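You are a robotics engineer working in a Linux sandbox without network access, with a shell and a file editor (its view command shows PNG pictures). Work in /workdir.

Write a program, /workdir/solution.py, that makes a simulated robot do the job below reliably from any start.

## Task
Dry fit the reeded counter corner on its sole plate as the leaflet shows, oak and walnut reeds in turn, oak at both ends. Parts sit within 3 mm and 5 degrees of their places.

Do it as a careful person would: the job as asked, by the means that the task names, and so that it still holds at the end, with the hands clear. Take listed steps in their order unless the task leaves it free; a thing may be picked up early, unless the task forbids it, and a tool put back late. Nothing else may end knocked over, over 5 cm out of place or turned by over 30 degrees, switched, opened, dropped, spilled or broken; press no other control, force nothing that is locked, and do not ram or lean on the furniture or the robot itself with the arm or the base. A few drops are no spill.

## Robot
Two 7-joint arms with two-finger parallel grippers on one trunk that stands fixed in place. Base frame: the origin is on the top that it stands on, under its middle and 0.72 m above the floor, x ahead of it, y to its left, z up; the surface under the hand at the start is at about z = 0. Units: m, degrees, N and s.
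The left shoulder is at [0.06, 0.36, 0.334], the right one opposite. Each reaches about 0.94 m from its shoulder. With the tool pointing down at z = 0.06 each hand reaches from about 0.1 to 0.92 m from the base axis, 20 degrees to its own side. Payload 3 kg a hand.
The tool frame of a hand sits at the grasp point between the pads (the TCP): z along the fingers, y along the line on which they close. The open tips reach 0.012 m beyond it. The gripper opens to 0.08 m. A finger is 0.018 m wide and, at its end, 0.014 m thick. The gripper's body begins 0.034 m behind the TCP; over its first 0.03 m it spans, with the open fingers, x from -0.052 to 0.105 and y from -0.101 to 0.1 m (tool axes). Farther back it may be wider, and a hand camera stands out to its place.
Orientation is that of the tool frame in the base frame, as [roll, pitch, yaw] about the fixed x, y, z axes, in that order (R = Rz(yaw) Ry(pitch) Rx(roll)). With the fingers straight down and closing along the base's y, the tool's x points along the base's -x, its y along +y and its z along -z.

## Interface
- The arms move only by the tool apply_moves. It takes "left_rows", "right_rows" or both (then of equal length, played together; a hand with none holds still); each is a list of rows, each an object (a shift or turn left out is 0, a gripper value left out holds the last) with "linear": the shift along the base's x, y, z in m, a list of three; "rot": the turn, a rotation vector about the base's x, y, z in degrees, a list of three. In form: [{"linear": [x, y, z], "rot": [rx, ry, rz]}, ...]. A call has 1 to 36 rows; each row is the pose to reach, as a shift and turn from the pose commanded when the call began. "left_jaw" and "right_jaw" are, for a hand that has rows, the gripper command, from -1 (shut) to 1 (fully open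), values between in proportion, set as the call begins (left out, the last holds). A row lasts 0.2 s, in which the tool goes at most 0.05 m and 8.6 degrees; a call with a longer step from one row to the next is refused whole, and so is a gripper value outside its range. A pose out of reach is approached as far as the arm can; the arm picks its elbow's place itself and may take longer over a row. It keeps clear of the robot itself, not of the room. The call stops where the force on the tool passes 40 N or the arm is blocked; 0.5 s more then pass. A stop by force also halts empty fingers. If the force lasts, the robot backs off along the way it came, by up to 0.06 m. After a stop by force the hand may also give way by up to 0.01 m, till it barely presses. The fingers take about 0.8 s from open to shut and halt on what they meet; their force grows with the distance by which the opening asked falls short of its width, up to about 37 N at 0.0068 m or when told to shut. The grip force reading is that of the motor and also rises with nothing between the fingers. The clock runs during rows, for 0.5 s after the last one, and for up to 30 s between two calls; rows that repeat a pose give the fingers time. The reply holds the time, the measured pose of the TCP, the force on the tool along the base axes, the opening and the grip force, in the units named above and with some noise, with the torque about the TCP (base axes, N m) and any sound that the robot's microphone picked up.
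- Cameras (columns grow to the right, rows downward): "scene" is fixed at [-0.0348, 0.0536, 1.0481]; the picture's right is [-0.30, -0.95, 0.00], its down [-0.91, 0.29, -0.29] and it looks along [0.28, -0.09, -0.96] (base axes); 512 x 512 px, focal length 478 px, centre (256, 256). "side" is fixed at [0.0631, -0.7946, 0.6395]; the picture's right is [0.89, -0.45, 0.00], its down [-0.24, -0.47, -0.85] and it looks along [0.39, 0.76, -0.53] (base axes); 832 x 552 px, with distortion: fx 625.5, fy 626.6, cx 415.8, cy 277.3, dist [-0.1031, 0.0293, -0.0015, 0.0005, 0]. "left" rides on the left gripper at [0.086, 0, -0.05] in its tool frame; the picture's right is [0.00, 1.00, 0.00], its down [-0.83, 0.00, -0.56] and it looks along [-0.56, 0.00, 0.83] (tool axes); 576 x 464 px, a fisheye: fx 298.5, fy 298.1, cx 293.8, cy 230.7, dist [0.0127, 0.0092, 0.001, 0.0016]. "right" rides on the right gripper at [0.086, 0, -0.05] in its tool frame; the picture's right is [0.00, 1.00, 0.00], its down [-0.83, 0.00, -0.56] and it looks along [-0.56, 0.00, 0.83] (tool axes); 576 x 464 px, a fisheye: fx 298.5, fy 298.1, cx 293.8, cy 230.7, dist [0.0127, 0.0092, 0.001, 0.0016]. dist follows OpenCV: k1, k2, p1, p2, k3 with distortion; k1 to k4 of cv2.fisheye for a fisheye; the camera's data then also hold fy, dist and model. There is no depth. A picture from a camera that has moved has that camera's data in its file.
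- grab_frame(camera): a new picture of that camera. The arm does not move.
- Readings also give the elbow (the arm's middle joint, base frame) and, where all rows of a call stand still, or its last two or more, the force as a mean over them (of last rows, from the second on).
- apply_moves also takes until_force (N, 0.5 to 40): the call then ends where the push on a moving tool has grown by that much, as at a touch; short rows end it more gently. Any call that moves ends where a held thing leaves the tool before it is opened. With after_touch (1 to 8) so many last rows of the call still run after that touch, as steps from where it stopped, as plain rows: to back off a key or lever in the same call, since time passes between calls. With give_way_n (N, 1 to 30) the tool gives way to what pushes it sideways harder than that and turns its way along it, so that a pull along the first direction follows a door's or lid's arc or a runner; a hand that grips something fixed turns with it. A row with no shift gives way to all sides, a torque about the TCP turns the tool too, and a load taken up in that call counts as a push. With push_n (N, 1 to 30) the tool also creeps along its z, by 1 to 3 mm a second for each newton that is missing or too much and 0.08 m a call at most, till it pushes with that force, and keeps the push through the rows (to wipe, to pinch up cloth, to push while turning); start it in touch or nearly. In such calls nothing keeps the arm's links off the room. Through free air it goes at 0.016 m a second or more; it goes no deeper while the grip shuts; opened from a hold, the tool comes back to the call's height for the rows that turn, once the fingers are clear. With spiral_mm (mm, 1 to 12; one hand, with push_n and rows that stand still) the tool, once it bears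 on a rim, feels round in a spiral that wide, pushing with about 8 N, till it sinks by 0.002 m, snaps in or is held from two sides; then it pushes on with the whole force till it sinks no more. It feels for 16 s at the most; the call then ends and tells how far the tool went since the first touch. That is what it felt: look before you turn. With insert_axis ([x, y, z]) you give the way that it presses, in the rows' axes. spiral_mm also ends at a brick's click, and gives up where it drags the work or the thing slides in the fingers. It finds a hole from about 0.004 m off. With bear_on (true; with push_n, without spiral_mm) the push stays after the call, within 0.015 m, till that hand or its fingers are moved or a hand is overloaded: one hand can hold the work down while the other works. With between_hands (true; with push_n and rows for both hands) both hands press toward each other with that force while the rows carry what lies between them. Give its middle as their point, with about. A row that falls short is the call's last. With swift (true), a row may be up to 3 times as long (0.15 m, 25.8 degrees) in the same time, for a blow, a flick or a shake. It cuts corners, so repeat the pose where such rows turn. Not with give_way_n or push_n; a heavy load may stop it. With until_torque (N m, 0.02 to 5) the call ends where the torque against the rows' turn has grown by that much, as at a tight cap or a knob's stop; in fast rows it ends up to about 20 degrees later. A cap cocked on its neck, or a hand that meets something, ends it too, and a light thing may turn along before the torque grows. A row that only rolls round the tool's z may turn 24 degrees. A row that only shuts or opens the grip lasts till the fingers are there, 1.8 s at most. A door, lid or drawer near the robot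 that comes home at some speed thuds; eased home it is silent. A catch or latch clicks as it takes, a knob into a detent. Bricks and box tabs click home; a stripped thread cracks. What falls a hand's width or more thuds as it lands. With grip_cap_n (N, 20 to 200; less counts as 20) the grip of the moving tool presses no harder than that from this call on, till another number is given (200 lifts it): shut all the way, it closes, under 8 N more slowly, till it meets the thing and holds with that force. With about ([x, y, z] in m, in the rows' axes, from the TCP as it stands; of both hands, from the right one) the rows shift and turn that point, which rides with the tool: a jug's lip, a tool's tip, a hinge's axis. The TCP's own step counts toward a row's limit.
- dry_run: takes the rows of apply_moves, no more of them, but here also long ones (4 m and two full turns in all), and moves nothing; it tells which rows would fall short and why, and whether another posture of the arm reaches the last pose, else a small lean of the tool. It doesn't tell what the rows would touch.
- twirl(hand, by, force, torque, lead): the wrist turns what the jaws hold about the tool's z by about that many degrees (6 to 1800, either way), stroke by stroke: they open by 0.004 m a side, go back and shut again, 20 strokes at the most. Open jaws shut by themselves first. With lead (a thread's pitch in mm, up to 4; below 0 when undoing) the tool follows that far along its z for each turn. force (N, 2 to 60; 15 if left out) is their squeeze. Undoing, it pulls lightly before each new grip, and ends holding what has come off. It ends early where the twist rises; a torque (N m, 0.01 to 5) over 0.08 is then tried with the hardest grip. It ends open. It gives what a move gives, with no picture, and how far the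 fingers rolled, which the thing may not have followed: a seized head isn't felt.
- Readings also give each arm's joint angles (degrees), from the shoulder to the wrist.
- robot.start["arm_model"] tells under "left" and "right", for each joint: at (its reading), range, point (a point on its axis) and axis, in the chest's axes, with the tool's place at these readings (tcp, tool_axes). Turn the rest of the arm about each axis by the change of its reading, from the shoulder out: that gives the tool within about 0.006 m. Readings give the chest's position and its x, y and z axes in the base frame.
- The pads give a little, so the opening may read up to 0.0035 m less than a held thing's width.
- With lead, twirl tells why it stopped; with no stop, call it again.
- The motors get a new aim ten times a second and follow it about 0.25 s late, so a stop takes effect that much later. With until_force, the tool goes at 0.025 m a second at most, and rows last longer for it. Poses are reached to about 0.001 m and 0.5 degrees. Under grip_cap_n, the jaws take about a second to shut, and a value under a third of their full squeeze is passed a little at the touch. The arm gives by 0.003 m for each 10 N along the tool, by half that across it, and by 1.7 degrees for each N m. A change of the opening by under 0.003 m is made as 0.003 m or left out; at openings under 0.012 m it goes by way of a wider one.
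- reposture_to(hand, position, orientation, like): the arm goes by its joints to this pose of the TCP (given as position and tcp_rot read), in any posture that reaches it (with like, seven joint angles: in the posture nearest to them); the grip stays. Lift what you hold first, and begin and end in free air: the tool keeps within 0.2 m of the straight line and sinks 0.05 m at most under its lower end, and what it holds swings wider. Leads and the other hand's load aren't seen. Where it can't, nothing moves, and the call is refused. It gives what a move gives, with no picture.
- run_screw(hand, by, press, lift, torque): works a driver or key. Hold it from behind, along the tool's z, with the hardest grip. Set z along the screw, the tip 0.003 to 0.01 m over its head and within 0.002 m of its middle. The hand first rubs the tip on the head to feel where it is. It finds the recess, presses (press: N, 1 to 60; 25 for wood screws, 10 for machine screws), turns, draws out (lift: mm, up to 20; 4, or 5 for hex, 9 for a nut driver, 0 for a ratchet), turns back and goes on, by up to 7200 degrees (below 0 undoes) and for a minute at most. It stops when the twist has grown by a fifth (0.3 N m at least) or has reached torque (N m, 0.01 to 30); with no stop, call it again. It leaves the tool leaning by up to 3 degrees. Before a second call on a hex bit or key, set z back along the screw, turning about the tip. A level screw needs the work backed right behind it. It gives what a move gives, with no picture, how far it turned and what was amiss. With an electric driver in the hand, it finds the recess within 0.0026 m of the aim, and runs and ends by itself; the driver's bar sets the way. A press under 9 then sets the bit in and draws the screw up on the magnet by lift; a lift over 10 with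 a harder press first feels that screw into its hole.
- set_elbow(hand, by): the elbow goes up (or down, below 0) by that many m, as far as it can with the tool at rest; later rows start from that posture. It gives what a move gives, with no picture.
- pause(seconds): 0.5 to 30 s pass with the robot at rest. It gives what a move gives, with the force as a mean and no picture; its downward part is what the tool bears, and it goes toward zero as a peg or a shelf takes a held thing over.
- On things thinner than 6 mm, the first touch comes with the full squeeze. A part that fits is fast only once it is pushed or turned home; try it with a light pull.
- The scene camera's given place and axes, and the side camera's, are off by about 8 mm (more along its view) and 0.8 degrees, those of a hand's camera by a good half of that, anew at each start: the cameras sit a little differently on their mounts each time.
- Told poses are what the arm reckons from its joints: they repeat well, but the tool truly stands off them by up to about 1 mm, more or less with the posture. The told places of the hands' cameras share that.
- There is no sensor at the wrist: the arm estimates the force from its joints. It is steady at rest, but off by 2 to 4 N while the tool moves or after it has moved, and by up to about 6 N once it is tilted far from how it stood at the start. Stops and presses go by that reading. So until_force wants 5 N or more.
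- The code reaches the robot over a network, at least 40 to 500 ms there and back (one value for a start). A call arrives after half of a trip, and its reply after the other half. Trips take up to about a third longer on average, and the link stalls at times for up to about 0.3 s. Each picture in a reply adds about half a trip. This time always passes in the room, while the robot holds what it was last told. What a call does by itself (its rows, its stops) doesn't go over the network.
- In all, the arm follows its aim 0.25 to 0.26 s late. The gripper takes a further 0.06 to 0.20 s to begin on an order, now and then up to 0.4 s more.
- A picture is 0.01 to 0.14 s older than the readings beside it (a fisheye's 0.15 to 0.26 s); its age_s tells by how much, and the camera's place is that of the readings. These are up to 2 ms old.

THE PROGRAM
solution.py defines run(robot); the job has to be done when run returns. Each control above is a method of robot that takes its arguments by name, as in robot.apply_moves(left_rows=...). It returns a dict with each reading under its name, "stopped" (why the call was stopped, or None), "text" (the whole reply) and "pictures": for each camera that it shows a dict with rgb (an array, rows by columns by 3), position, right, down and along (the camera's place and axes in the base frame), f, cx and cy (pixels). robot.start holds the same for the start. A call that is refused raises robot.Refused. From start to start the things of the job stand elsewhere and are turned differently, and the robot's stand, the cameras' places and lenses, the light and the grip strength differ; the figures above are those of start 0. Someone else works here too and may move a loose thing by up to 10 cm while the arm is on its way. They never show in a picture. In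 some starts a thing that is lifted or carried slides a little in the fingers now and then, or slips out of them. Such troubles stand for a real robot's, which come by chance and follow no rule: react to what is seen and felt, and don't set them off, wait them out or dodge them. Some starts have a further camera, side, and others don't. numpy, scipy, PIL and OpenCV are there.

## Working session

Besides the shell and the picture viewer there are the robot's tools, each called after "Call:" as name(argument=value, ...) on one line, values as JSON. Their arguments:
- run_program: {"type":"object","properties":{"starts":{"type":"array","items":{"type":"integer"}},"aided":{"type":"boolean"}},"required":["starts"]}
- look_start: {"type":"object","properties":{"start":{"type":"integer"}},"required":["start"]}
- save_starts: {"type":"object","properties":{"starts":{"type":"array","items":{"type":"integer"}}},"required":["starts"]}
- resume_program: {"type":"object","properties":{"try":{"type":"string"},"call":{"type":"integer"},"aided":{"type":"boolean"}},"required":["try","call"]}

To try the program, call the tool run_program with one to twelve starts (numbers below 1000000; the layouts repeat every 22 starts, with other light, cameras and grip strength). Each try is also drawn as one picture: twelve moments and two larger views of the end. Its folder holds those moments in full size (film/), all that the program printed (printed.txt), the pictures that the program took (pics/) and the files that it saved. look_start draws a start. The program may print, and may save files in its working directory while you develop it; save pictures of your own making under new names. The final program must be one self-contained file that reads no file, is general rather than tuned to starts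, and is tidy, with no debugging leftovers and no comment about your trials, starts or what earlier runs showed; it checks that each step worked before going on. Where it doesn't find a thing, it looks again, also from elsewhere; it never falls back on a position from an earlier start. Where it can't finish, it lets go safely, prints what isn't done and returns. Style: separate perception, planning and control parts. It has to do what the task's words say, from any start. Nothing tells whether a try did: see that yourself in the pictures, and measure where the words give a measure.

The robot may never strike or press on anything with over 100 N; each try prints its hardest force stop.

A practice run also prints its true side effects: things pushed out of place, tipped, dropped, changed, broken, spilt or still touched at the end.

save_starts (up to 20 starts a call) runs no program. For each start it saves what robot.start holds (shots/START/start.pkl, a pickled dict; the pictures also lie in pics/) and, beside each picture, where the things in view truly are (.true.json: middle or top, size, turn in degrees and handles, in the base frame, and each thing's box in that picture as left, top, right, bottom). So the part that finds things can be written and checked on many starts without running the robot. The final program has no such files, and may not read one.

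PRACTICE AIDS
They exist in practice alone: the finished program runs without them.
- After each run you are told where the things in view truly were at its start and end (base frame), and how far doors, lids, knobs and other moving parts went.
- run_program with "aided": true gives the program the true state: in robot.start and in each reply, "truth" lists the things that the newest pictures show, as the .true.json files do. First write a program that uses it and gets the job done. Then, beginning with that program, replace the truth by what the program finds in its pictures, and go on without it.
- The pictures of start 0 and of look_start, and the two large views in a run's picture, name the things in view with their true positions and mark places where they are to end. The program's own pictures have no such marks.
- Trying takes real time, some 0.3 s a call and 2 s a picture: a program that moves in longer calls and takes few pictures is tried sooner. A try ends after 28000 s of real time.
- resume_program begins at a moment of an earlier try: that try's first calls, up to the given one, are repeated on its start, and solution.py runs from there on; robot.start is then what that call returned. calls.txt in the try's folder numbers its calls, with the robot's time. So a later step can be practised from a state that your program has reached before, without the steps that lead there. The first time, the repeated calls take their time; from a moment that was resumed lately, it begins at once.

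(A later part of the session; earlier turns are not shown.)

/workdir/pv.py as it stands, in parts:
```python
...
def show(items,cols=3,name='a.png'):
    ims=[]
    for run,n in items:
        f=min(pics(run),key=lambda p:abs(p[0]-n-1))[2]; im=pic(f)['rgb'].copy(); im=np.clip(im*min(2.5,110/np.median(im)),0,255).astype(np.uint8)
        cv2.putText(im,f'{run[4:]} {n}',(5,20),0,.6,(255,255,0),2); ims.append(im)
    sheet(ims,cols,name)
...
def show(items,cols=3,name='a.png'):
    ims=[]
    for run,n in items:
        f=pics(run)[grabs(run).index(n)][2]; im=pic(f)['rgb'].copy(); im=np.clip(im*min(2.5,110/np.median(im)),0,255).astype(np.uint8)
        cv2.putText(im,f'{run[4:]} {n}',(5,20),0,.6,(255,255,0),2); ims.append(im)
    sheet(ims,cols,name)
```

View /workdir/v/a.png

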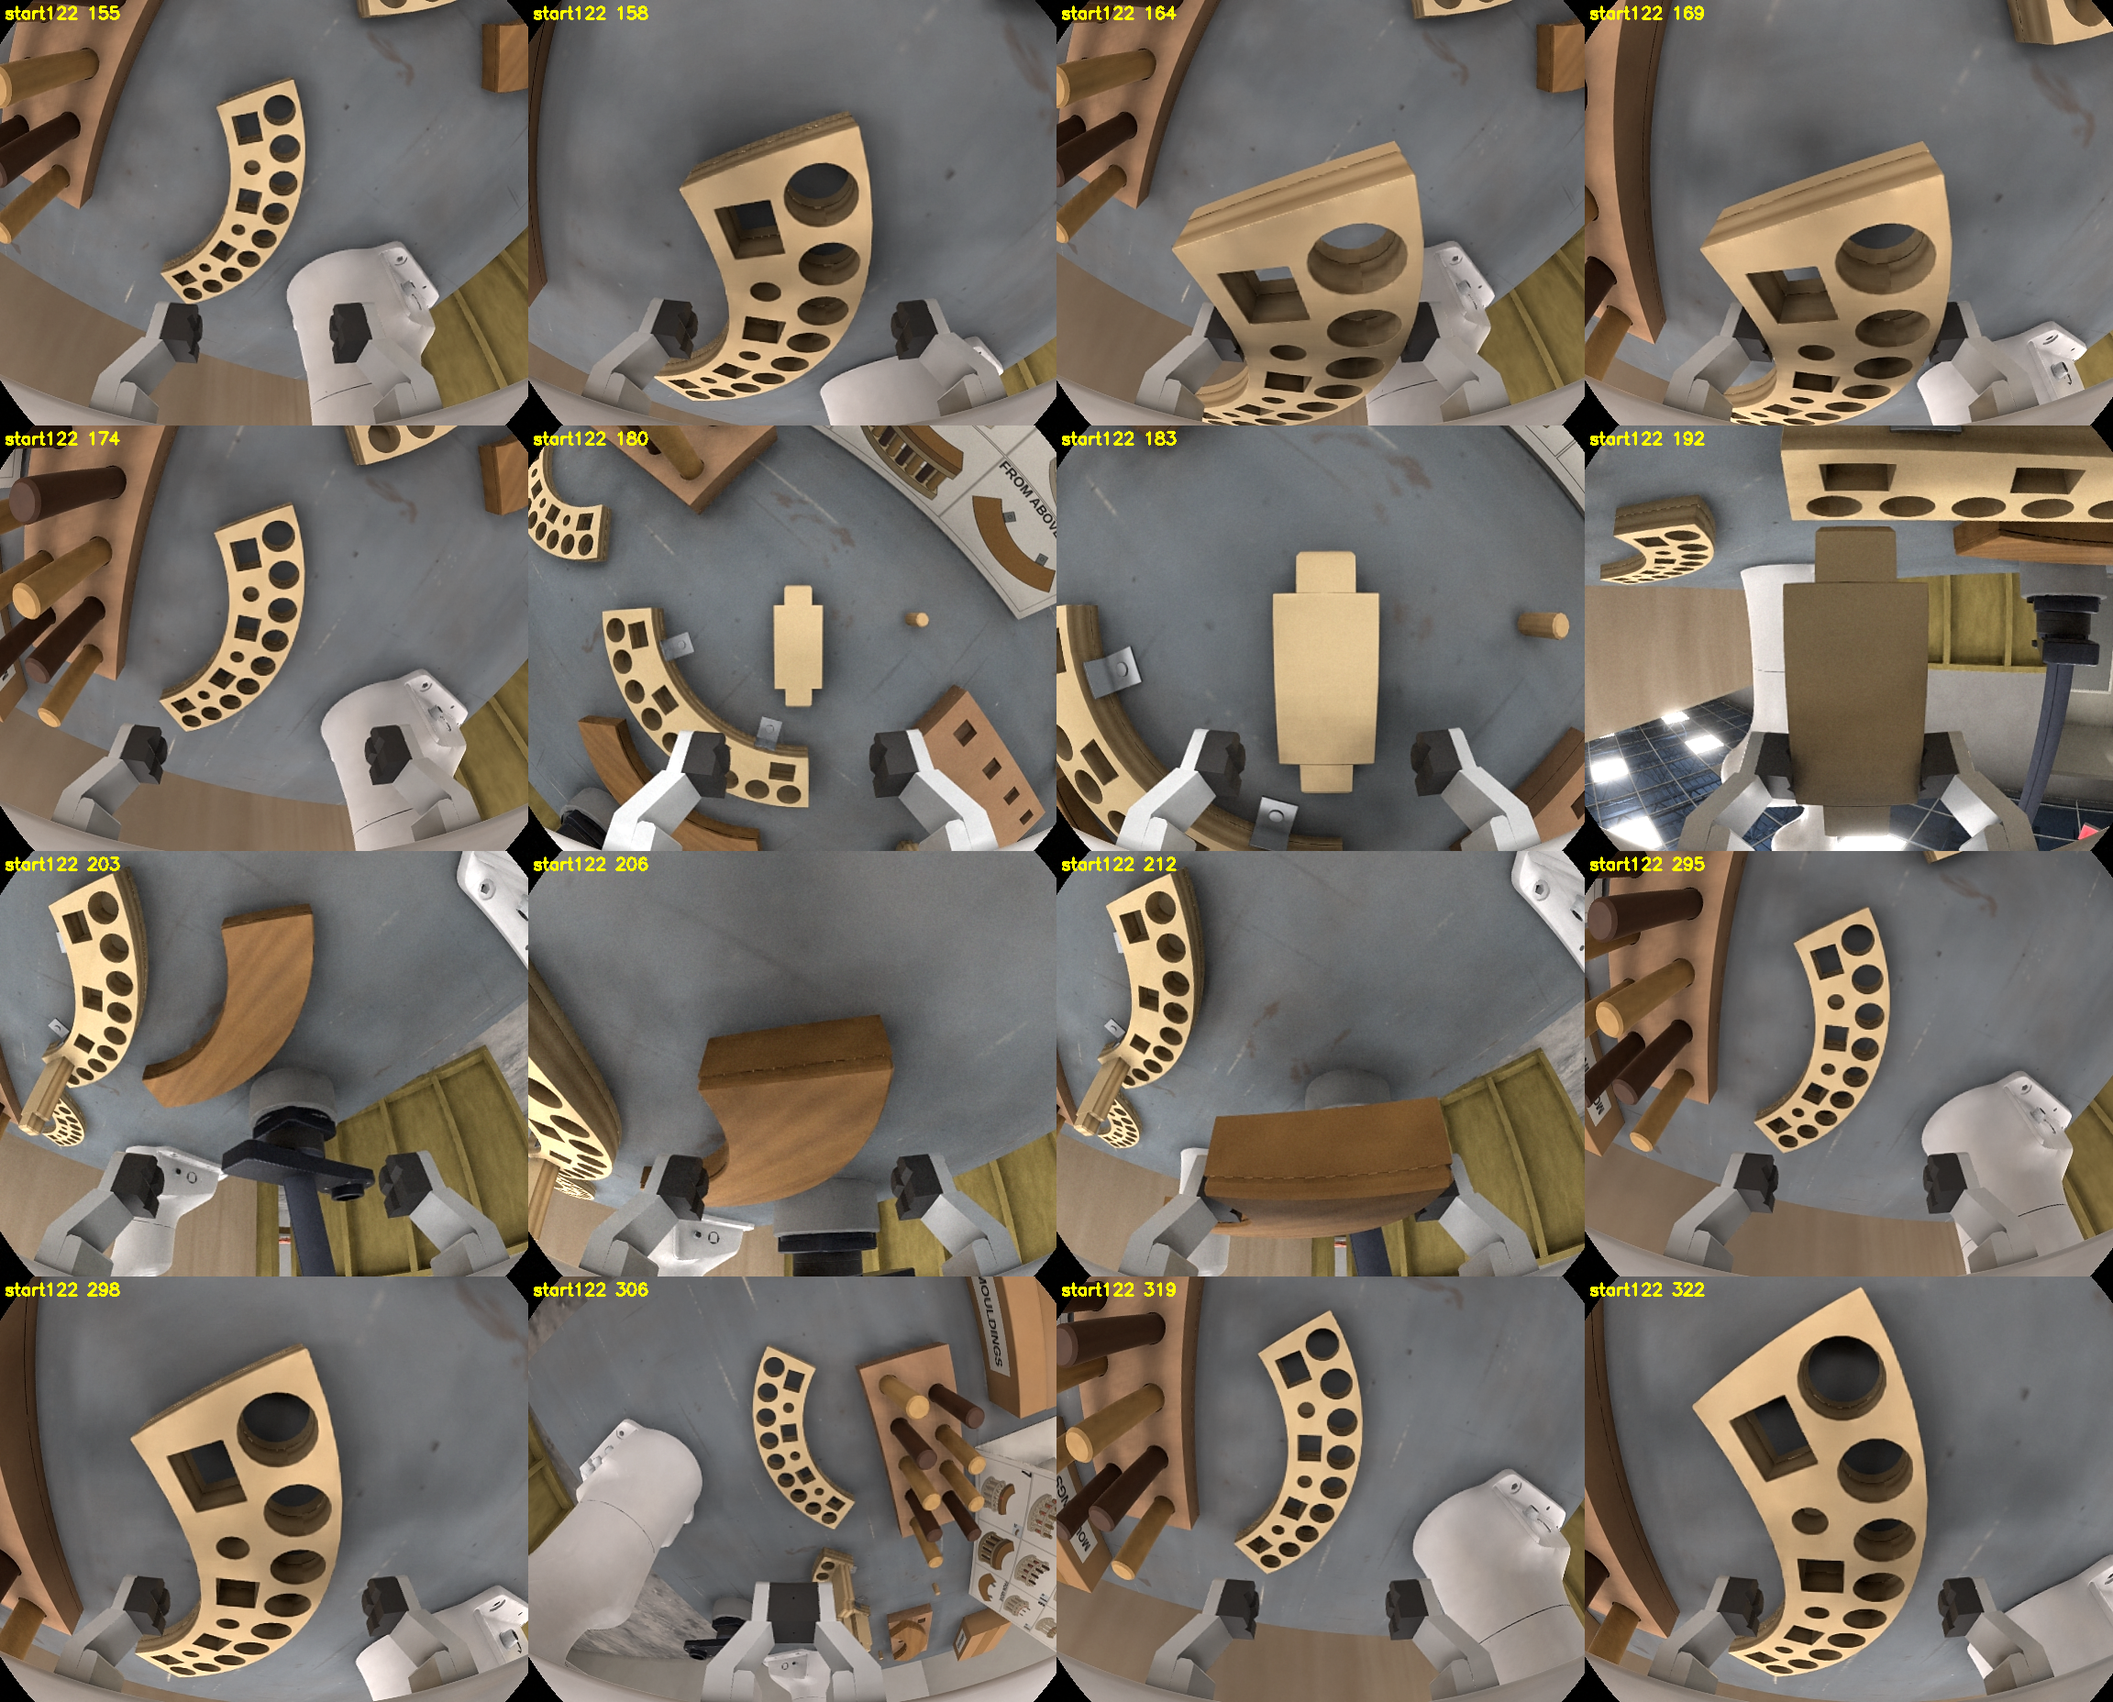

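```bash
cd /workdir && python3 -c "
from pv import *
r='035_start122';q='035_start116';p='035_start117'
show([(r,n) for n in (130,298,322,346)]+[(q,n) for n in (236,261,286,292)]+[(p,n) for n in (210,234,257,263)],cols=4)
"; for r in runs/03[345]_*; do echo -n "$(basename $r | sed 's/_start/:/') "; grep -c "rib slipped" $r/printed.txt | tr '\n' ' '; grep -c "slipped" $r/printed.txt; done | paste - - - -
```

```text
033:100 0 0	033:105 0 1	033:106 0 0	033:107 0 0
033:115 0 0	033:88 0 0	033:89 0 3	033:90 0 0
033:91 0 0	033:92 1 1	033:94 0 0	033:95 0 3
034:101 0 1	034:102 0 0	034:103 0 2	034:104 0 0
034:108 0 0	034:109 0 0	034:121 0 0	034:127 0 0
034:137 0 0	034:96 0 0	034:97 0 0	034:98 0 0
035:110 0 1	035:111 0 2	035:114 0 0	035:116 2 3
035:117 1 1	035:120 0 0	035:122 3 3	035:123 0 0
035:124 0 0	035:129 0 1	035:130 0 1	035:149 0 0
```

View /workdir/v/a.png

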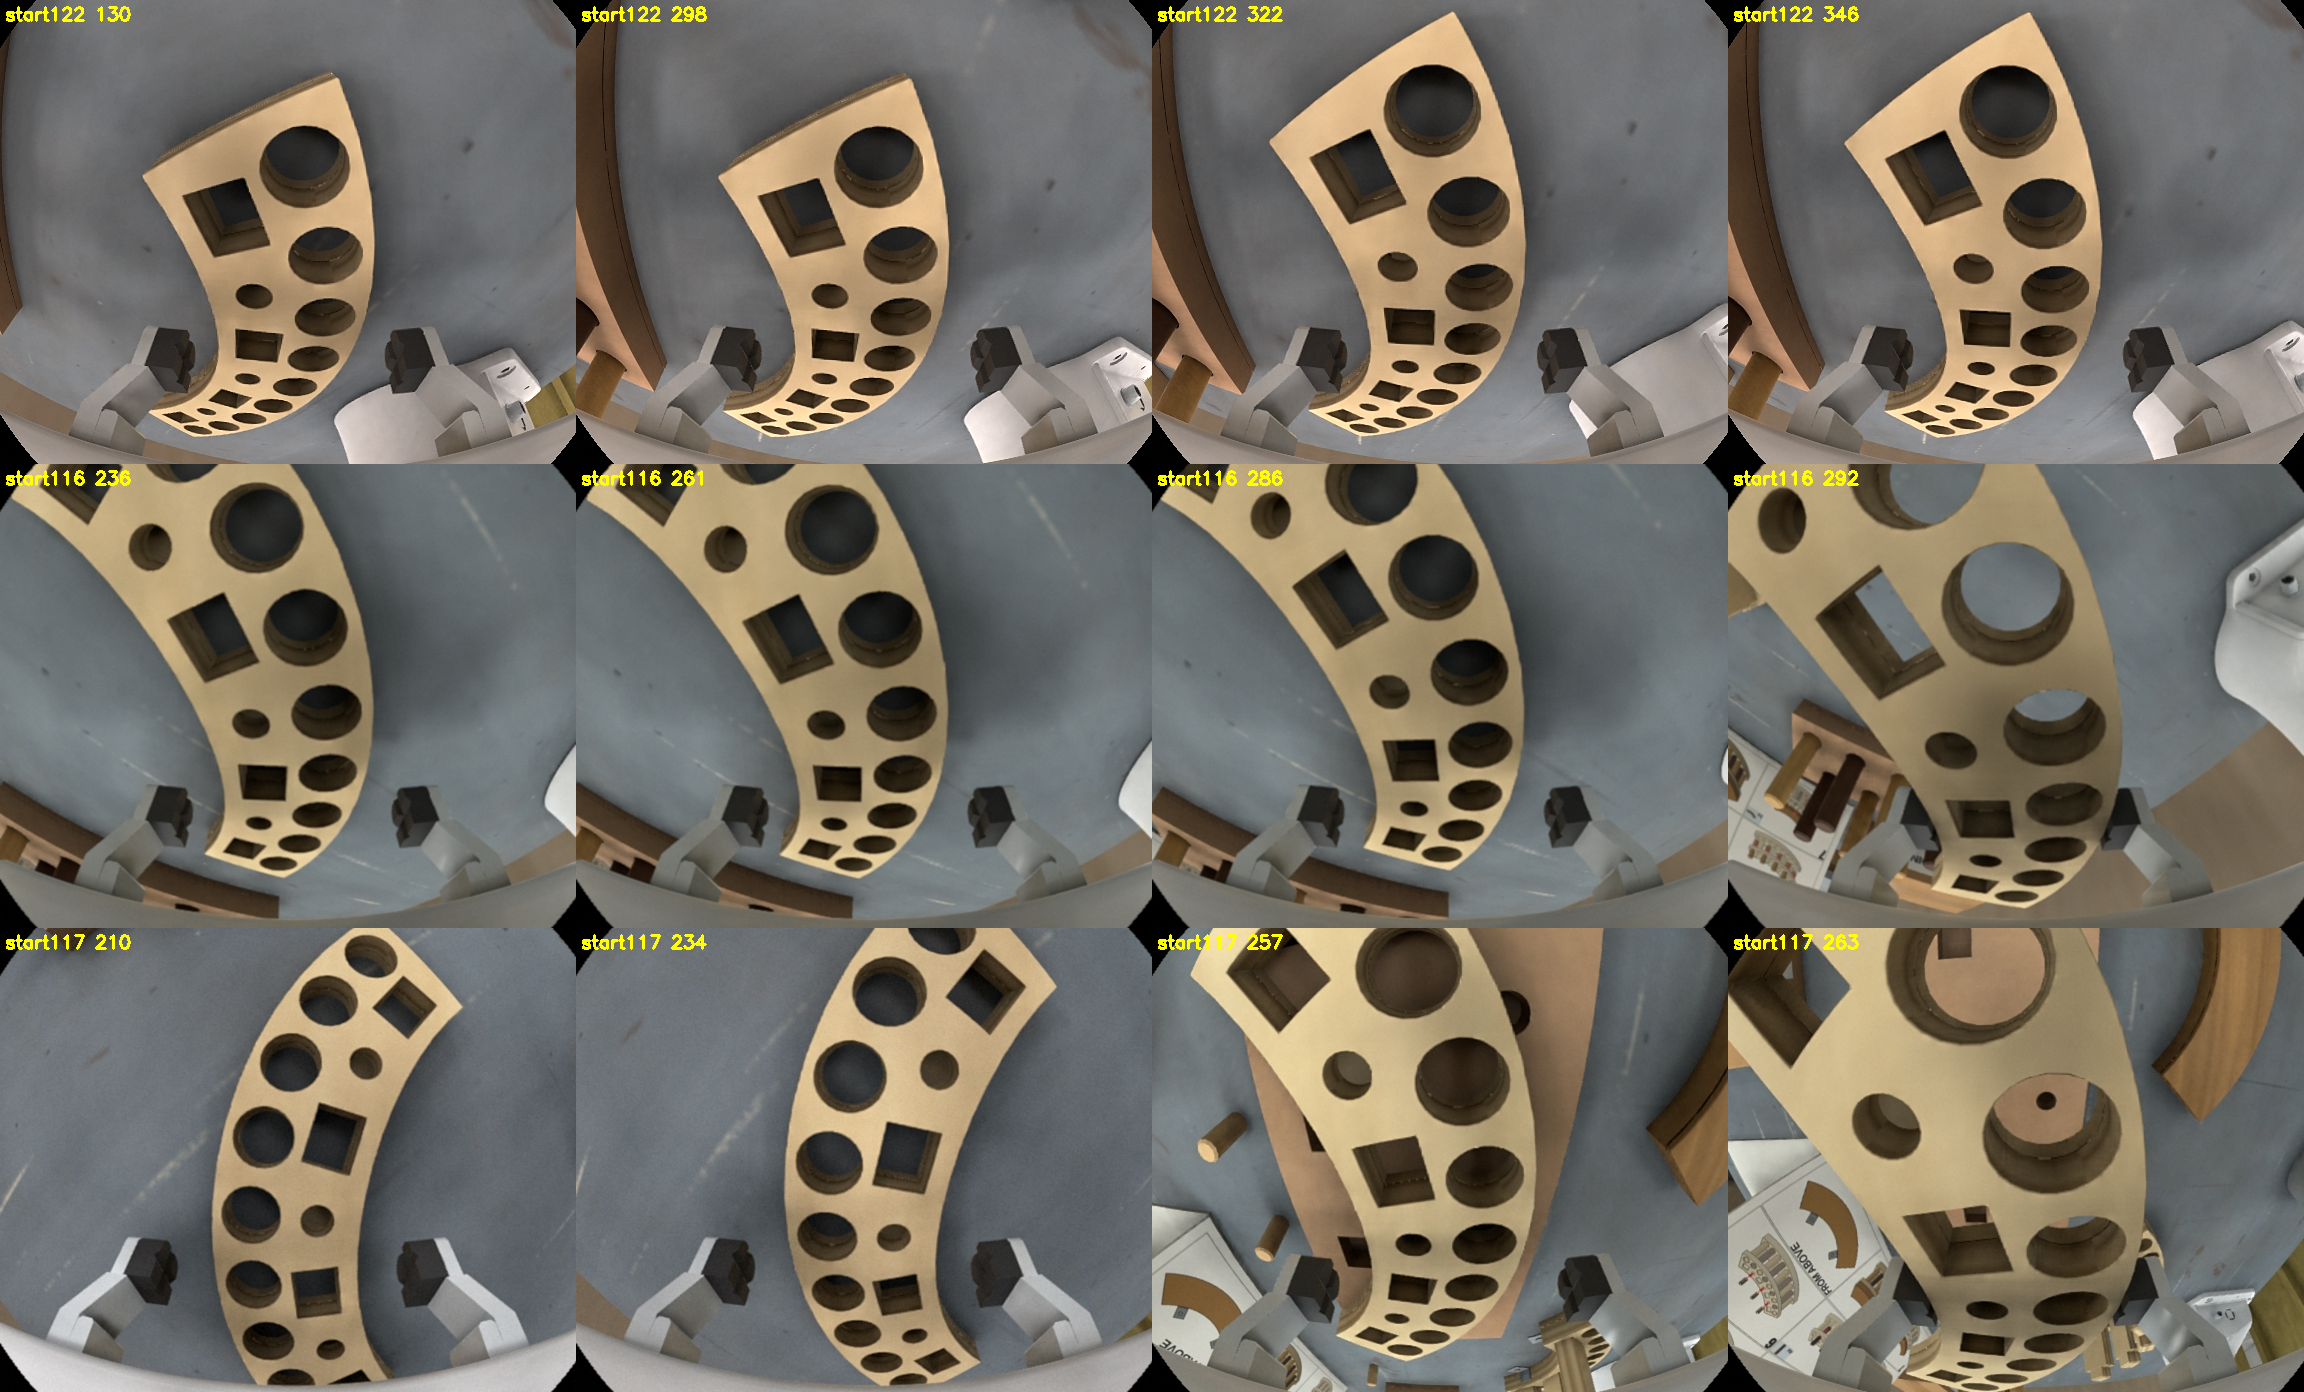

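Call:
run_program(starts=[112,113,159,118,119,143,125,126,128,131,166,160])

```text
start 112: the program ran to its end; ended at 1693 s after 759 calls; force stops 0; side effects: none; picture: runs/036_start112/film.png
truly, at the start (base frame, m): curved top rib middle [0.201, 0.23, 0.009], turned 98.0 degrees; curved oak cap middle [0.181, -0.141, 0.011], turned 55.0 degrees; oak reed middle [0.36, 0.432, 0.059], turned -82.0 degrees; walnut reed middle [0.368, 0.379, 0.059], turned -82.0 degrees; oak reed middle [0.376, 0.325, 0.059], turned -82.0 degrees; walnut reed middle [0.42, 0.413, 0.059], turned -82.0 degrees; oak reed middle [0.427, 0.36, 0.059], turned -82.0 degrees; walnut reed middle [0.383, 0.272, 0.059], turned -82.0 degrees; oak reed middle [0.435, 0.307, 0.059], turned -82.0 degrees; walnut reed middle [0.443, 0.253, 0.059], turned -82.0 degrees; oak reed middle [0.391, 0.218, 0.059], turned -82.0 degrees; plywood stud middle [0.406, 0.067, 0.051], turned 91.0 degrees; plywood stud middle [0.523, -0.024, 0.051], turned 173.0 degrees; plywood stud middle [0.523, 0.046, 0.051], turned 18.0 degrees; plywood stud middle [0.3, -0.352, 0.051], turned 107.0 degrees; beech dowel middle [0.508, -0.29, 0.014], turned -171.0 degrees
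truly, at the end (base frame, m): curved top rib middle [0.289, 0.05, 0.103], turned -90.0 degrees; curved oak cap middle [0.192, -0.151, 0.011], turned 90.0 degrees; oak reed middle [0.295, -0.062, 0.059], turned -124.0 degrees; walnut reed middle [0.258, 0.08, 0.059], turned -179.0 degrees; oak reed middle [0.266, 0.109, 0.059], turned -81.0 degrees; walnut reed middle [0.258, 0.02, 0.059], turned 178.0 degrees; oak reed middle [0.266, -0.009, 0.059], turned 168.0 degrees; walnut reed middle [0.278, 0.137, 0.059], turned 160.0 degrees; oak reed middle [0.256, 0.05, 0.059], turned -160.0 degrees; walnut reed middle [0.571, 0.313, 0.011], turned -174.0 degrees; oak reed middle [0.295, 0.162, 0.059], turned 104.0 degrees; plywood stud middle [0.31, 0.139, 0.059], turned -127.0 degrees; plywood stud middle [0.31, -0.039, 0.059], turned -54.0 degrees; plywood stud middle [0.284, 0.018, 0.059], turned 102.0 degrees; plywood stud middle [0.284, 0.081, 0.059], turned -103.0 degrees; beech dowel middle [0.508, -0.29, 0.014], turned -171.0 degrees
Setback: the stud slipped out of the right hand.
Setback: the walnut reed slipped out of the right hand.
Not fitted: walnut reed, dowel, dowel, dowel, cap.

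start 113: the program ran to its end; ended at 1045 s after 572 calls; force stops 0; side effects: none; picture: runs/036_start113/film.png
truly, at the start (base frame, m): curved top rib middle [0.317, 0.395, 0.009], turned -96.0 degrees; curved oak cap middle [0.219, -0.165, 0.011], turned -142.0 degrees; oak reed middle [0.446, 0.421, 0.059], turned -87.0 degrees; walnut reed middle [0.449, 0.367, 0.059], turned -87.0 degrees; oak reed middle [0.452, 0.313, 0.059], turned -87.0 degrees; walnut reed middle [0.503, 0.397, 0.059], turned -87.0 degrees; oak reed middle [0.506, 0.343, 0.059], turned -87.0 degrees; walnut reed middle [0.455, 0.259, 0.059], turned -87.0 degrees; oak reed middle [0.509, 0.289, 0.059], turned -87.0 degrees; walnut reed middle [0.512, 0.235, 0.059], turned -87.0 degrees; oak reed middle [0.458, 0.205, 0.059], turned -87.0 degrees; plywood stud middle [0.532, -0.38, 0.051], turned -115.0 degrees; plywood stud middle [0.527, -0.153, 0.051], turned 144.0 degrees; plywood stud middle [0.519, -0.331, 0.051], turned -173.0 degrees; plywood stud middle [0.406, -0.049, 0.051], turned -180.0 degrees; beech dowel middle [0.412, -0.403, 0.014], turned 98.0 degrees
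truly, at the end (base frame, m): curved top rib middle [0.289, 0.049, 0.103], turned -90.0 degrees; curved oak cap middle [0.289, 0.049, 0.123], turned -90.0 degrees; oak reed middle [0.295, -0.062, 0.059], turned 176.0 degrees; walnut reed middle [0.258, 0.02, 0.059], turned -169.0 degrees; oak reed middle [0.266, 0.109, 0.059], turned 118.0 degrees; walnut reed middle [0.278, -0.037, 0.059], turned -146.0 degrees; oak reed middle [0.266, -0.01, 0.059], turned 163.0 degrees; walnut reed middle [0.278, 0.136, 0.059], turned 169.0 degrees; oak reed middle [0.256, 0.05, 0.059], turned -165.0 degrees; walnut reed middle [0.258, 0.08, 0.059], turned 57.0 degrees; oak reed middle [0.295, 0.162, 0.059], turned 102.0 degrees; plywood stud middle [0.284, 0.018, 0.059], turned -78.0 degrees; plywood stud middle [0.31, -0.04, 0.059], turned 126.0 degrees; plywood stud middle [0.284, 0.081, 0.059], turned -102.0 degrees; plywood stud middle [0.31, 0.139, 0.059], turned 54.0 degrees; beech dowel middle [0.295, -0.013, 0.114], turned -147.0 degrees
Setback: the oak reed slipped out of the right hand.
Setback: the walnut reed slipped out of the right hand.
The corner is dry fitted.

start 159: the program ran to its end; ended at 999 s after 577 calls; force stops 0; side effects: none; picture: runs/036_start159/film.png
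truly, at the start (base frame, m): curved top rib middle [0.144, 0.133, 0.009], turned -5.0 degrees; curved oak cap middle [0.239, -0.374, 0.011], turned 100.0 degrees; oak reed middle [0.423, 0.286, 0.059], turned -93.0 degrees; walnut reed middle [0.421, 0.232, 0.059], turned -93.0 degrees; oak reed middle [0.418, 0.178, 0.059], turned -93.0 degrees; walnut reed middle [0.478, 0.256, 0.059], turned -93.0 degrees; oak reed middle [0.475, 0.202, 0.059], turned -93.0 degrees; walnut reed middle [0.415, 0.124, 0.059], turned -93.0 degrees; oak reed middle [0.473, 0.148, 0.059], turned -93.0 degrees; walnut reed middle [0.47, 0.094, 0.059], turned -93.0 degrees; oak reed middle [0.413, 0.07, 0.059], turned -93.0 degrees; plywood stud middle [0.521, -0.228, 0.051], turned -75.0 degrees; plywood stud middle [0.285, -0.232, 0.02], turned 81.0 degrees; plywood stud middle [0.528, -0.486, 0.051], turned 156.0 degrees; plywood stud middle [0.334, -0.193, 0.051], turned -145.0 degrees; beech dowel middle [0.516, 0.004, 0.014], turned 81.0 degrees
truly, at the end (base frame, m): curved top rib middle [0.289, -0.05, 0.103], turned -90.0 degrees; curved oak cap middle [0.289, -0.05, 0.123], turned -90.0 degrees; oak reed middle [0.295, -0.162, 0.059], turned -168.0 degrees; walnut reed middle [0.258, -0.08, 0.059], turned 127.0 degrees; oak reed middle [0.266, 0.01, 0.059], turned 124.0 degrees; walnut reed middle [0.278, -0.137, 0.059], turned -136.0 degrees; oak reed middle [0.265, -0.11, 0.059], turned 169.0 degrees; walnut reed middle [0.278, 0.036, 0.059], turned 147.0 degrees; oak reed middle [0.255, -0.05, 0.059], turned 38.0 degrees; walnut reed middle [0.258, -0.02, 0.059], turned 169.0 degrees; oak reed middle [0.295, 0.062, 0.059], turned -12.0 degrees; plywood stud middle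 [0.285, -0.019, 0.059], turned -102.0 degrees; plywood stud middle [0.31, 0.039, 0.059], turned 54.0 degrees; plywood stud middle [0.285, -0.082, 0.059], turned 102.0 degrees; plywood stud middle [0.31, -0.14, 0.059], turned 126.0 degrees; beech dowel middle [0.295, 0.012, 0.114], turned -34.0 degrees
Setback: the cap is not where it was.
Setback: the cap is not where it was.
The corner is dry fitted.

start 118: the program ran to its end; ended at 987 s after 557 calls; force stops 0; side effects: none; picture: runs/036_start118/film.png
truly, at the start (base frame, m): curved top rib middle [0.211, 0.303, 0.009], turned -81.0 degrees; curved oak cap middle [0.138, -0.176, 0.011], turned 13.0 degrees; oak reed middle [0.447, 0.385, 0.059], turned -96.0 degrees; walnut reed middle [0.441, 0.331, 0.059], turned -96.0 degrees; oak reed middle [0.435, 0.278, 0.059], turned -96.0 degrees; walnut reed middle [0.499, 0.352, 0.059], turned -96.0 degrees; oak reed middle [0.493, 0.298, 0.059], turned -96.0 degrees; walnut reed middle [0.429, 0.224, 0.059], turned -96.0 degrees; oak reed middle [0.487, 0.245, 0.059], turned -96.0 degrees; walnut reed middle [0.481, 0.191, 0.059], turned -96.0 degrees; oak reed middle [0.423, 0.17, 0.059], turned -96.0 degrees; plywood stud middle [0.403, -0.001, 0.02], turned 74.0 degrees; plywood stud middle [0.33, 0.104, 0.053], turned -134.0 degrees; plywood stud middle [0.434, 0.046, 0.051], turned -104.0 degrees; plywood stud middle [0.515, -0.025, 0.051], turned -155.0 degrees; beech dowel middle [0.413, -0.412, 0.014], turned 146.0 degrees
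truly, at the end (base frame, m): curved top rib middle [0.289, 0.05, 0.103], turned -90.0 degrees; curved oak cap middle [0.289, 0.049, 0.123], turned -90.0 degrees; oak reed middle [0.295, -0.062, 0.059], turned -168.0 degrees; walnut reed middle [0.258, 0.02, 0.059], turned -127.0 degrees; oak reed middle [0.266, 0.109, 0.059], turned -124.0 degrees; walnut reed middle [0.278, -0.037, 0.059], turned -159.0 degrees; oak reed middle [0.266, -0.01, 0.059], turned -102.0 degrees; walnut reed middle [0.278, 0.137, 0.059], turned 116.0 degrees; oak reed middle [0.255, 0.05, 0.059], turned -142.0 degrees; walnut reed middle [0.258, 0.08, 0.059], turned 169.0 degrees; oak reed middle [0.295, 0.162, 0.059], turned -169.0 degrees; plywood stud middle [0.31, -0.039, 0.059], turned -54.0 degrees; plywood stud middle [0.31, 0.139, 0.059], turned 54.0 degrees; plywood stud middle [0.284, 0.081, 0.059], turned -102.0 degrees; plywood stud middle [0.285, 0.018, 0.059], turned -78.0 degrees; beech dowel middle [0.281, 0.049, 0.114], turned 146.0 degrees
Setback: the stud does not seem to sit right.
Setback: the dowel is not where it was.
The corner is dry fitted.

start 119: the program ran to its end; ended at 1005 s after 525 calls; force stops 0; side effects: none; picture: runs/036_start119/film.png
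truly, at the start (base frame, m): curved top rib middle [0.243, 0.452, 0.009], turned 74.0 degrees; curved oak cap middle [0.298, -0.366, 0.011], turned 85.0 degrees; oak reed middle [0.455, 0.385, 0.059], turned -101.0 degrees; walnut reed middle [0.445, 0.332, 0.059], turned -101.0 degrees; oak reed middle [0.434, 0.279, 0.059], turned -101.0 degrees; walnut reed middle [0.505, 0.347, 0.059], turned -101.0 degrees; oak reed middle [0.494, 0.294, 0.059], turned -101.0 degrees; walnut reed middle [0.423, 0.226, 0.059], turned -101.0 degrees; oak reed middle [0.484, 0.241, 0.059], turned -101.0 degrees; walnut reed middle [0.473, 0.188, 0.059], turned -101.0 degrees; oak reed middle [0.413, 0.173, 0.059], turned -101.0 degrees; plywood stud middle [0.456, 0.066, 0.051], turned 124.0 degrees; plywood stud middle [0.198, -0.243, 0.051], turned -62.0 degrees; plywood stud middle [0.429, -0.024, 0.051], turned 169.0 degrees; plywood stud middle [0.58, -0.176, 0.009], turned 86.0 degrees; beech dowel middle [0.413, 0.091, 0.014], turned 128.0 degrees
truly, at the end (base frame, m): curved top rib middle [0.289, 0.05, 0.103], turned -90.0 degrees; curved oak cap middle [0.288, 0.05, 0.123], turned -90.0 degrees; oak reed middle [0.265, 0.109, 0.059], turned 122.0 degrees; walnut reed middle [0.258, 0.02, 0.059], turned -35.0 degrees; oak reed middle [0.266, -0.009, 0.059], turned 120.0 degrees; walnut reed middle [0.278, -0.037, 0.059], turned -161.0 degrees; oak reed middle [0.295, 0.162, 0.059], turned 75.0 degrees; walnut reed middle [0.278, 0.137, 0.059], turned 146.0 degrees; oak reed middle [0.295, -0.062, 0.059], turned 166.0 degrees; walnut reed middle [0.258, 0.08, 0.059], turned 160.0 degrees; oak reed middle [0.256, 0.05, 0.059], turned 146.0 degrees; plywood stud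 middle [0.31, -0.039, 0.059], turned 126.0 degrees; plywood stud middle [0.284, 0.019, 0.059], turned -78.0 degrees; plywood stud middle [0.31, 0.14, 0.059], turned 54.0 degrees; plywood stud middle [0.285, 0.082, 0.059], turned -102.0 degrees; beech dowel middle [0.294, 0.112, 0.114], turned -3.0 degrees
The corner is dry fitted.

start 143: the program ran to its end; ended at 1021 s after 536 calls; force stops 0; side effects: none; picture: runs/036_start143/film.png
truly, at the start (base frame, m): curved top rib middle [0.252, 0.168, 0.009], turned -124.0 degrees; curved oak cap middle [0.289, -0.294, 0.011], turned -94.0 degrees; oak reed middle [0.442, 0.453, 0.059], turned -87.0 degrees; walnut reed middle [0.445, 0.399, 0.059], turned -87.0 degrees; oak reed middle [0.448, 0.345, 0.059], turned -87.0 degrees; walnut reed middle [0.5, 0.429, 0.059], turned -87.0 degrees; oak reed middle [0.502, 0.375, 0.059], turned -87.0 degrees; walnut reed middle [0.451, 0.291, 0.059], turned -87.0 degrees; oak reed middle [0.505, 0.321, 0.059], turned -87.0 degrees; walnut reed middle [0.508, 0.267, 0.059], turned -87.0 degrees; oak reed middle [0.453, 0.237, 0.059], turned -87.0 degrees; plywood stud middle [0.421, 0.123, 0.051], turned 54.0 degrees; plywood stud middle [0.413, -0.432, 0.02], turned 62.0 degrees; plywood stud middle [0.516, -0.015, 0.051], turned 45.0 degrees; plywood stud middle [0.425, -0.005, 0.051], turned 0.0 degrees; beech dowel middle [0.198, -0.309, 0.014], turned -83.0 degrees
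truly, at the end (base frame, m): curved top rib middle [0.289, 0.05, 0.103], turned -90.0 degrees; curved oak cap middle [0.289, 0.05, 0.123], turned -90.0 degrees; oak reed middle [0.266, 0.109, 0.059], turned -144.0 degrees; walnut reed middle [0.258, 0.02, 0.059], turned -166.0 degrees; oak reed middle [0.255, 0.05, 0.059], turned 107.0 degrees; walnut reed middle [0.278, -0.037, 0.059], turned -146.0 degrees; oak reed middle [0.295, -0.062, 0.059], turned -146.0 degrees; walnut reed middle [0.278, 0.137, 0.059], turned 147.0 degrees; oak reed middle [0.266, -0.009, 0.059], turned 165.0 degrees; walnut reed middle [0.258, 0.08, 0.059], turned -33.0 degrees; oak reed middle [0.295, 0.161, 0.059], turned 101.0 degrees; plywood stud middle [0.31, 0.139, 0.059], turned -126.0 degrees; plywood stud middle [0.31, -0.039, 0.059], turned 126.0 degrees; plywood stud middle [0.284, 0.018, 0.059], turned 102.0 degrees; plywood stud middle [0.284, 0.081, 0.059], turned -102.0 degrees; beech dowel middle [0.294, 0.112, 0.114], turned -150.0 degrees
The corner is dry fitted.

start 125: the program ran to its end; ended at 979 s after 520 calls; force stops 0; side effects: none; picture: runs/036_start125/film.png
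truly, at the start (base frame, m): curved top rib middle [0.201, 0.538, 0.009], turned -35.0 degrees; curved oak cap middle [0.15, 0.127, 0.011], turned 76.0 degrees; oak reed middle [0.43, 0.471, 0.059], turned -97.0 degrees; walnut reed middle [0.424, 0.417, 0.059], turned -97.0 degrees; oak reed middle [0.417, 0.364, 0.059], turned -97.0 degrees; walnut reed middle [0.482, 0.438, 0.059], turned -97.0 degrees; oak reed middle [0.476, 0.384, 0.059], turned -97.0 degrees; walnut reed middle [0.411, 0.31, 0.059], turned -97.0 degrees; oak reed middle [0.469, 0.33, 0.059], turned -97.0 degrees; walnut reed middle [0.463, 0.277, 0.059], turned -97.0 degrees; oak reed middle [0.404, 0.257, 0.059], turned -97.0 degrees; plywood stud middle [0.38, 0.066, 0.051], turned -85.0 degrees; plywood stud middle [0.319, 0.007, 0.051], turned -98.0 degrees; plywood stud middle [0.494, 0.092, 0.051], turned 104.0 degrees; plywood stud middle [0.538, -0.305, 0.051], turned 55.0 degrees; beech dowel middle [0.453, 0.107, 0.014], turned -20.0 degrees
truly, at the end (base frame, m): curved top rib middle [0.289, 0.15, 0.103], turned -90.0 degrees; curved oak cap middle [0.289, 0.151, 0.123], turned -90.0 degrees; oak reed middle [0.265, 0.209, 0.059], turned -168.0 degrees; walnut reed middle [0.278, 0.063, 0.059], turned 146.0 degrees; oak reed middle [0.266, 0.091, 0.059], turned 132.0 degrees; walnut reed middle [0.258, 0.12, 0.059], turned 143.0 degrees; oak reed middle [0.256, 0.15, 0.059], turned 168.0 degrees; walnut reed middle [0.278, 0.237, 0.059], turned 149.0 degrees; oak reed middle [0.295, 0.039, 0.059], turned 35.0 degrees; walnut reed middle [0.258, 0.18, 0.059], turned -104.0 degrees; oak reed middle [0.295, 0.262, 0.059], turned 101.0 degrees; plywood stud middle [0.31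, 0.061, 0.059], turned -54.0 degrees; plywood stud middle [0.31, 0.24, 0.059], turned 54.0 degrees; plywood stud middle [0.285, 0.182, 0.059], turned -102.0 degrees; plywood stud middle [0.285, 0.118, 0.059], turned 102.0 degrees; beech dowel middle [0.294, 0.089, 0.114], turned -146.0 degrees
The corner is dry fitted.

start 126: the program ran to its end; ended at 922 s after 514 calls; force stops 0; side effects: none; picture: runs/036_start126/film.png
truly, at the start (base frame, m): curved top rib middle [0.222, 0.583, 0.009], turned 36.0 degrees; curved oak cap middle [0.29, -0.178, 0.011], turned -91.0 degrees; oak reed middle [0.407, 0.513, 0.059], turned -84.0 degrees; walnut reed middle [0.413, 0.459, 0.059], turned -84.0 degrees; oak reed middle [0.419, 0.405, 0.059], turned -84.0 degrees; walnut reed middle [0.466, 0.492, 0.059], turned -84.0 degrees; oak reed middle [0.472, 0.438, 0.059], turned -84.0 degrees; walnut reed middle [0.425, 0.352, 0.059], turned -84.0 degrees; oak reed middle [0.478, 0.385, 0.059], turned -84.0 degrees; walnut reed middle [0.483, 0.331, 0.059], turned -84.0 degrees; oak reed middle [0.431, 0.298, 0.059], turned -84.0 degrees; plywood stud middle [0.331, 0.003, 0.051], turned -169.0 degrees; plywood stud middle [0.421, 0.161, 0.051], turned -53.0 degrees; plywood stud middle [0.488, 0.078, 0.051], turned 142.0 degrees; plywood stud middle [0.518, -0.142, 0.051], turned -137.0 degrees; beech dowel middle [0.439, 0.085, 0.014], turned 170.0 degrees
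truly, at the end (base frame, m): curved top rib middle [0.289, 0.15, 0.103], turned -90.0 degrees; curved oak cap middle [0.289, 0.151, 0.123], turned -90.0 degrees; oak reed middle [0.266, 0.209, 0.059], turned -173.0 degrees; walnut reed middle [0.259, 0.18, 0.059], turned -123.0 degrees; oak reed middle [0.265, 0.091, 0.059], turned 124.0 degrees; walnut reed middle [0.278, 0.237, 0.059], turned -111.0 degrees; oak reed middle [0.255, 0.15, 0.059], turned 167.0 degrees; walnut reed middle [0.278, 0.064, 0.059], turned 146.0 degrees; oak reed middle [0.295, 0.038, 0.059], turned -169.0 degrees; walnut reed middle [0.258, 0.12, 0.059], turned -125.0 degrees; oak reed middle [0.295, 0.262, 0.059], turned 103.0 degrees; plywood stud middle [0.311, 0.239, 0.059], turned 54.0 degrees; plywood stud middle [0.311, 0.06, 0.059], turned -54.0 degrees; plywood stud middle [0.285, 0.181, 0.059], turned -102.0 degrees; plywood stud middle [0.285, 0.118, 0.059], turned -78.0 degrees; beech dowel middle [0.294, 0.212, 0.114], turned 162.0 degrees
The corner is dry fitted.

start 128: the program ran to its end; ended at 1117 s after 582 calls; force stops 0; side effects: none; picture: runs/036_start128/film.png
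truly, at the start (base frame, m): curved top rib middle [0.129, 0.161, 0.009], turned -4.0 degrees; curved oak cap middle [0.214, -0.319, 0.011], turned 105.0 degrees; oak reed middle [0.429, 0.399, 0.059], turned -94.0 degrees; walnut reed middle [0.425, 0.345, 0.059], turned -94.0 degrees; oak reed middle [0.421, 0.291, 0.059], turned -94.0 degrees; walnut reed middle [0.483, 0.368, 0.059], turned -94.0 degrees; oak reed middle [0.479, 0.314, 0.059], turned -94.0 degrees; walnut reed middle [0.417, 0.237, 0.059], turned -94.0 degrees; oak reed middle [0.475, 0.26, 0.059], turned -94.0 degrees; walnut reed middle [0.471, 0.206, 0.059], turned -94.0 degrees; oak reed middle [0.413, 0.183, 0.059], turned -94.0 degrees; plywood stud middle [0.209, -0.146, 0.051], turned -7.0 degrees; plywood stud middle [0.552, -0.282, 0.051], turned 72.0 degrees; plywood stud middle [0.36, -0.052, 0.01], turned -2.0 degrees; plywood stud middle [0.463, -0.441, 0.051], turned -101.0 degrees; beech dowel middle [0.421, -0.07, 0.014], turned 33.0 degrees
truly, at the end (base frame, m): curved top rib middle [0.289, 0.0, 0.103], turned -90.0 degrees; curved oak cap middle [0.289, -0.001, 0.123], turned -90.0 degrees; oak reed middle [0.295, -0.112, 0.059], turned -117.0 degrees; walnut reed middle [0.258, -0.03, 0.059], turned -169.0 degrees; oak reed middle [0.266, 0.059, 0.059], turned 127.0 degrees; walnut reed middle [0.278, -0.087, 0.059], turned -152.0 degrees; oak reed middle [0.266, -0.059, 0.059], turned -134.0 degrees; walnut reed middle [0.278, 0.087, 0.059], turned -60.0 degrees; oak reed middle [0.255, 0.0, 0.059], turned -123.0 degrees; walnut reed middle [0.258, 0.03, 0.059], turned 173.0 degrees; oak reed middle [0.295, 0.111, 0.059], turned -11.0 degrees; plywood stud middle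 [0.31, -0.089, 0.059], turned 126.0 degrees; plywood stud middle [0.285, 0.032, 0.059], turned 78.0 degrees; plywood stud middle [0.311, 0.089, 0.059], turned 54.0 degrees; plywood stud middle [0.284, -0.031, 0.059], turned -78.0 degrees; beech dowel middle [0.281, 0.0, 0.114], turned -74.0 degrees
Setback: the cap is not where it was.
Setback: the cap is not where it was.
The corner is dry fitted.

start 131: the program ran to its end; ended at 1082 s after 543 calls; force stops 0; side effects: none; picture: runs/036_start131/film.png
truly, at the start (base frame, m): curved top rib middle [0.242, 0.316, 0.009], turned -69.0 degrees; curved oak cap middle [0.298, -0.31, 0.011], turned -98.0 degrees; oak reed middle [0.408, 0.379, 0.059], turned -81.0 degrees; walnut reed middle [0.416, 0.326, 0.059], turned -81.0 degrees; oak reed middle [0.424, 0.273, 0.059], turned -81.0 degrees; walnut reed middle [0.468, 0.361, 0.059], turned -81.0 degrees; oak reed middle [0.476, 0.308, 0.059], turned -81.0 degrees; walnut reed middle [0.432, 0.219, 0.059], turned -81.0 degrees; oak reed middle [0.484, 0.254, 0.059], turned -81.0 degrees; walnut reed middle [0.492, 0.201, 0.059], turned -81.0 degrees; oak reed middle [0.44, 0.166, 0.059], turned -81.0 degrees; plywood stud middle [0.191, -0.012, 0.051], turned -59.0 degrees; plywood stud middle [0.499, 0.02, 0.051], turned 24.0 degrees; plywood stud middle [0.407, -0.01, 0.051], turned -170.0 degrees; plywood stud middle [0.547, -0.287, 0.051], turned 114.0 degrees; beech dowel middle [0.311, 0.086, 0.014], turned -56.0 degrees
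truly, at the end (base frame, m): curved top rib middle [0.289, 0.049, 0.103], turned -90.0 degrees; curved oak cap middle [0.289, 0.049, 0.123], turned -90.0 degrees; oak reed middle [0.295, -0.062, 0.059], turned 146.0 degrees; walnut reed middle [0.258, 0.02, 0.059], turned -101.0 degrees; oak reed middle [0.266, 0.109, 0.059], turned 124.0 degrees; walnut reed middle [0.278, -0.037, 0.059], turned -57.0 degrees; oak reed middle [0.265, -0.009, 0.059], turned -55.0 degrees; walnut reed middle [0.278, 0.137, 0.059], turned 163.0 degrees; oak reed middle [0.256, 0.05, 0.059], turned -34.0 degrees; walnut reed middle [0.258, 0.08, 0.059], turned -180.0 degrees; oak reed middle [0.295, 0.162, 0.059], turned 102.0 degrees; plywood stud middle [0.31, 0.139, 0.059], turned 53.0 degrees; plywood stud middle [0.284, 0.081, 0.059], turned -102.0 degrees; plywood stud middle [0.31, -0.04, 0.059], turned -55.0 degrees; plywood stud middle [0.284, 0.018, 0.059], turned 102.0 degrees; beech dowel middle [0.294, 0.111, 0.114], turned -4.0 degrees
The corner is dry fitted.

start 166: the program ran to its end; ended at 2122 s after 846 calls; force stops 0; side effects: none; picture: runs/036_start166/film.png
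truly, at the start (base frame, m): curved top rib middle [0.23, 0.339, 0.009], turned -80.0 degrees; curved oak cap middle [0.119, -0.041, 0.011], turned -88.0 degrees; oak reed middle [0.394, 0.376, 0.059], turned -88.0 degrees; walnut reed middle [0.396, 0.322, 0.059], turned -88.0 degrees; oak reed middle [0.398, 0.268, 0.059], turned -88.0 degrees; walnut reed middle [0.451, 0.351, 0.059], turned -88.0 degrees; oak reed middle [0.453, 0.297, 0.059], turned -88.0 degrees; walnut reed middle [0.4, 0.214, 0.059], turned -88.0 degrees; oak reed middle [0.455, 0.243, 0.059], turned -88.0 degrees; walnut reed middle [0.457, 0.189, 0.059], turned -88.0 degrees; oak reed middle [0.401, 0.16, 0.059], turned -88.0 degrees; plywood stud middle [0.352, -0.021, 0.009], turned 134.0 degrees; plywood stud middle [0.489, -0.417, 0.051], turned 61.0 degrees; plywood stud middle [0.259, -0.292, 0.051], turned -142.0 degrees; plywood stud middle [0.36, -0.535, 0.02], turned 4.0 degrees; beech dowel middle [0.182, -0.38, 0.014], turned -122.0 degrees
truly, at the end (base frame, m): curved top rib middle [0.239, 0.0, 0.103], turned -90.0 degrees; curved oak cap middle [0.113, -0.091, 0.011], turned -89.0 degrees; oak reed middle [0.245, -0.111, 0.059], turned -168.0 degrees; walnut reed middle [0.228, 0.086, 0.059], turned 146.0 degrees; oak reed middle [0.216, 0.059, 0.059], turned 128.0 degrees; walnut reed middle [0.228, -0.087, 0.059], turned -147.0 degrees; oak reed middle [0.216, -0.06, 0.059], turned -105.0 degrees; walnut reed middle [0.208, 0.03, 0.059], turned -152.0 degrees; oak reed middle [0.205, 0.0, 0.059], turned -39.0 degrees; walnut reed middle [0.208, -0.03, 0.059], turned -168.0 degrees; oak reed middle [0.245, 0.112, 0.059], turned 103.0 degrees; plywood stud middle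 [0.26, 0.09, 0.059], turned 54.0 degrees; plywood stud middle [0.234, -0.031, 0.059], turned 102.0 degrees; plywood stud middle [0.234, 0.032, 0.059], turned -102.0 degrees; plywood stud middle [0.26, -0.089, 0.059], turned -54.0 degrees; beech dowel middle [0.244, -0.062, 0.114], turned -129.0 degrees
Setback: the cap is not where it was.
Setback: the oak reed does not sink home.
Not fitted: cap.

start 160: the program ran to its end; ended at 1083 s after 609 calls; force stops 0; side effects: none; picture: runs/036_start160/film.png
truly, at the start (base frame, m): curved top rib middle [0.207, 0.125, 0.009], turned -127.0 degrees; curved oak cap middle [0.225, -0.532, 0.011], turned 62.0 degrees; oak reed middle [0.405, 0.27, 0.059], turned -81.0 degrees; walnut reed middle [0.413, 0.217, 0.059], turned -81.0 degrees; oak reed middle [0.421, 0.164, 0.059], turned -81.0 degrees; walnut reed middle [0.464, 0.252, 0.059], turned -81.0 degrees; oak reed middle [0.472, 0.199, 0.059], turned -81.0 degrees; walnut reed middle [0.429, 0.11, 0.059], turned -81.0 degrees; oak reed middle [0.48, 0.145, 0.059], turned -81.0 degrees; walnut reed middle [0.488, 0.092, 0.059], turned -81.0 degrees; oak reed middle [0.437, 0.057, 0.059], turned -81.0 degrees; plywood stud middle [0.534, -0.444, 0.051], turned 29.0 degrees; plywood stud middle [0.516, -0.086, 0.051], turned -66.0 degrees; plywood stud middle [0.5, -0.186, 0.051], turned 24.0 degrees; plywood stud middle [0.514, -0.345, 0.051], turned -99.0 degrees; beech dowel middle [0.44, -0.608, 0.014], turned 57.0 degrees
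truly, at the end (base frame, m): curved top rib middle [0.289, -0.15, 0.103], turned -90.0 degrees; curved oak cap middle [0.289, -0.15, 0.123], turned -90.0 degrees; oak reed middle [0.295, -0.262, 0.059], turned 141.0 degrees; walnut reed middle [0.258, -0.18, 0.059], turned -168.0 degrees; oak reed middle [0.266, -0.091, 0.059], turned 125.0 degrees; walnut reed middle [0.278, -0.237, 0.059], turned -110.0 degrees; oak reed middle [0.266, -0.209, 0.059], turned 164.0 degrees; walnut reed middle [0.278, -0.063, 0.059], turned 160.0 degrees; oak reed middle [0.256, -0.15, 0.059], turned 144.0 degrees; walnut reed middle [0.258, -0.12, 0.059], turned -89.0 degrees; oak reed middle [0.295, -0.038, 0.059], turned -79.0 degrees; plywood stud middle [0.284, -0.182, 0.059], turned 102.0 degrees; plywood stud middle [0.31, -0.061, 0.059], turned 54.0 degrees; plywood stud middle [0.31, -0.239, 0.059], turned -54.0 degrees; plywood stud middle [0.284, -0.118, 0.059], turned -102.0 degrees; beech dowel middle [0.294, -0.212, 0.114], turned 81.0 degrees
Setback: the cap is not where it was.
Setback: the cap is not where it was.
Setback: the cap is not where it was.
Setback: the cap is not where it was.
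The corner is dry fitted.
```

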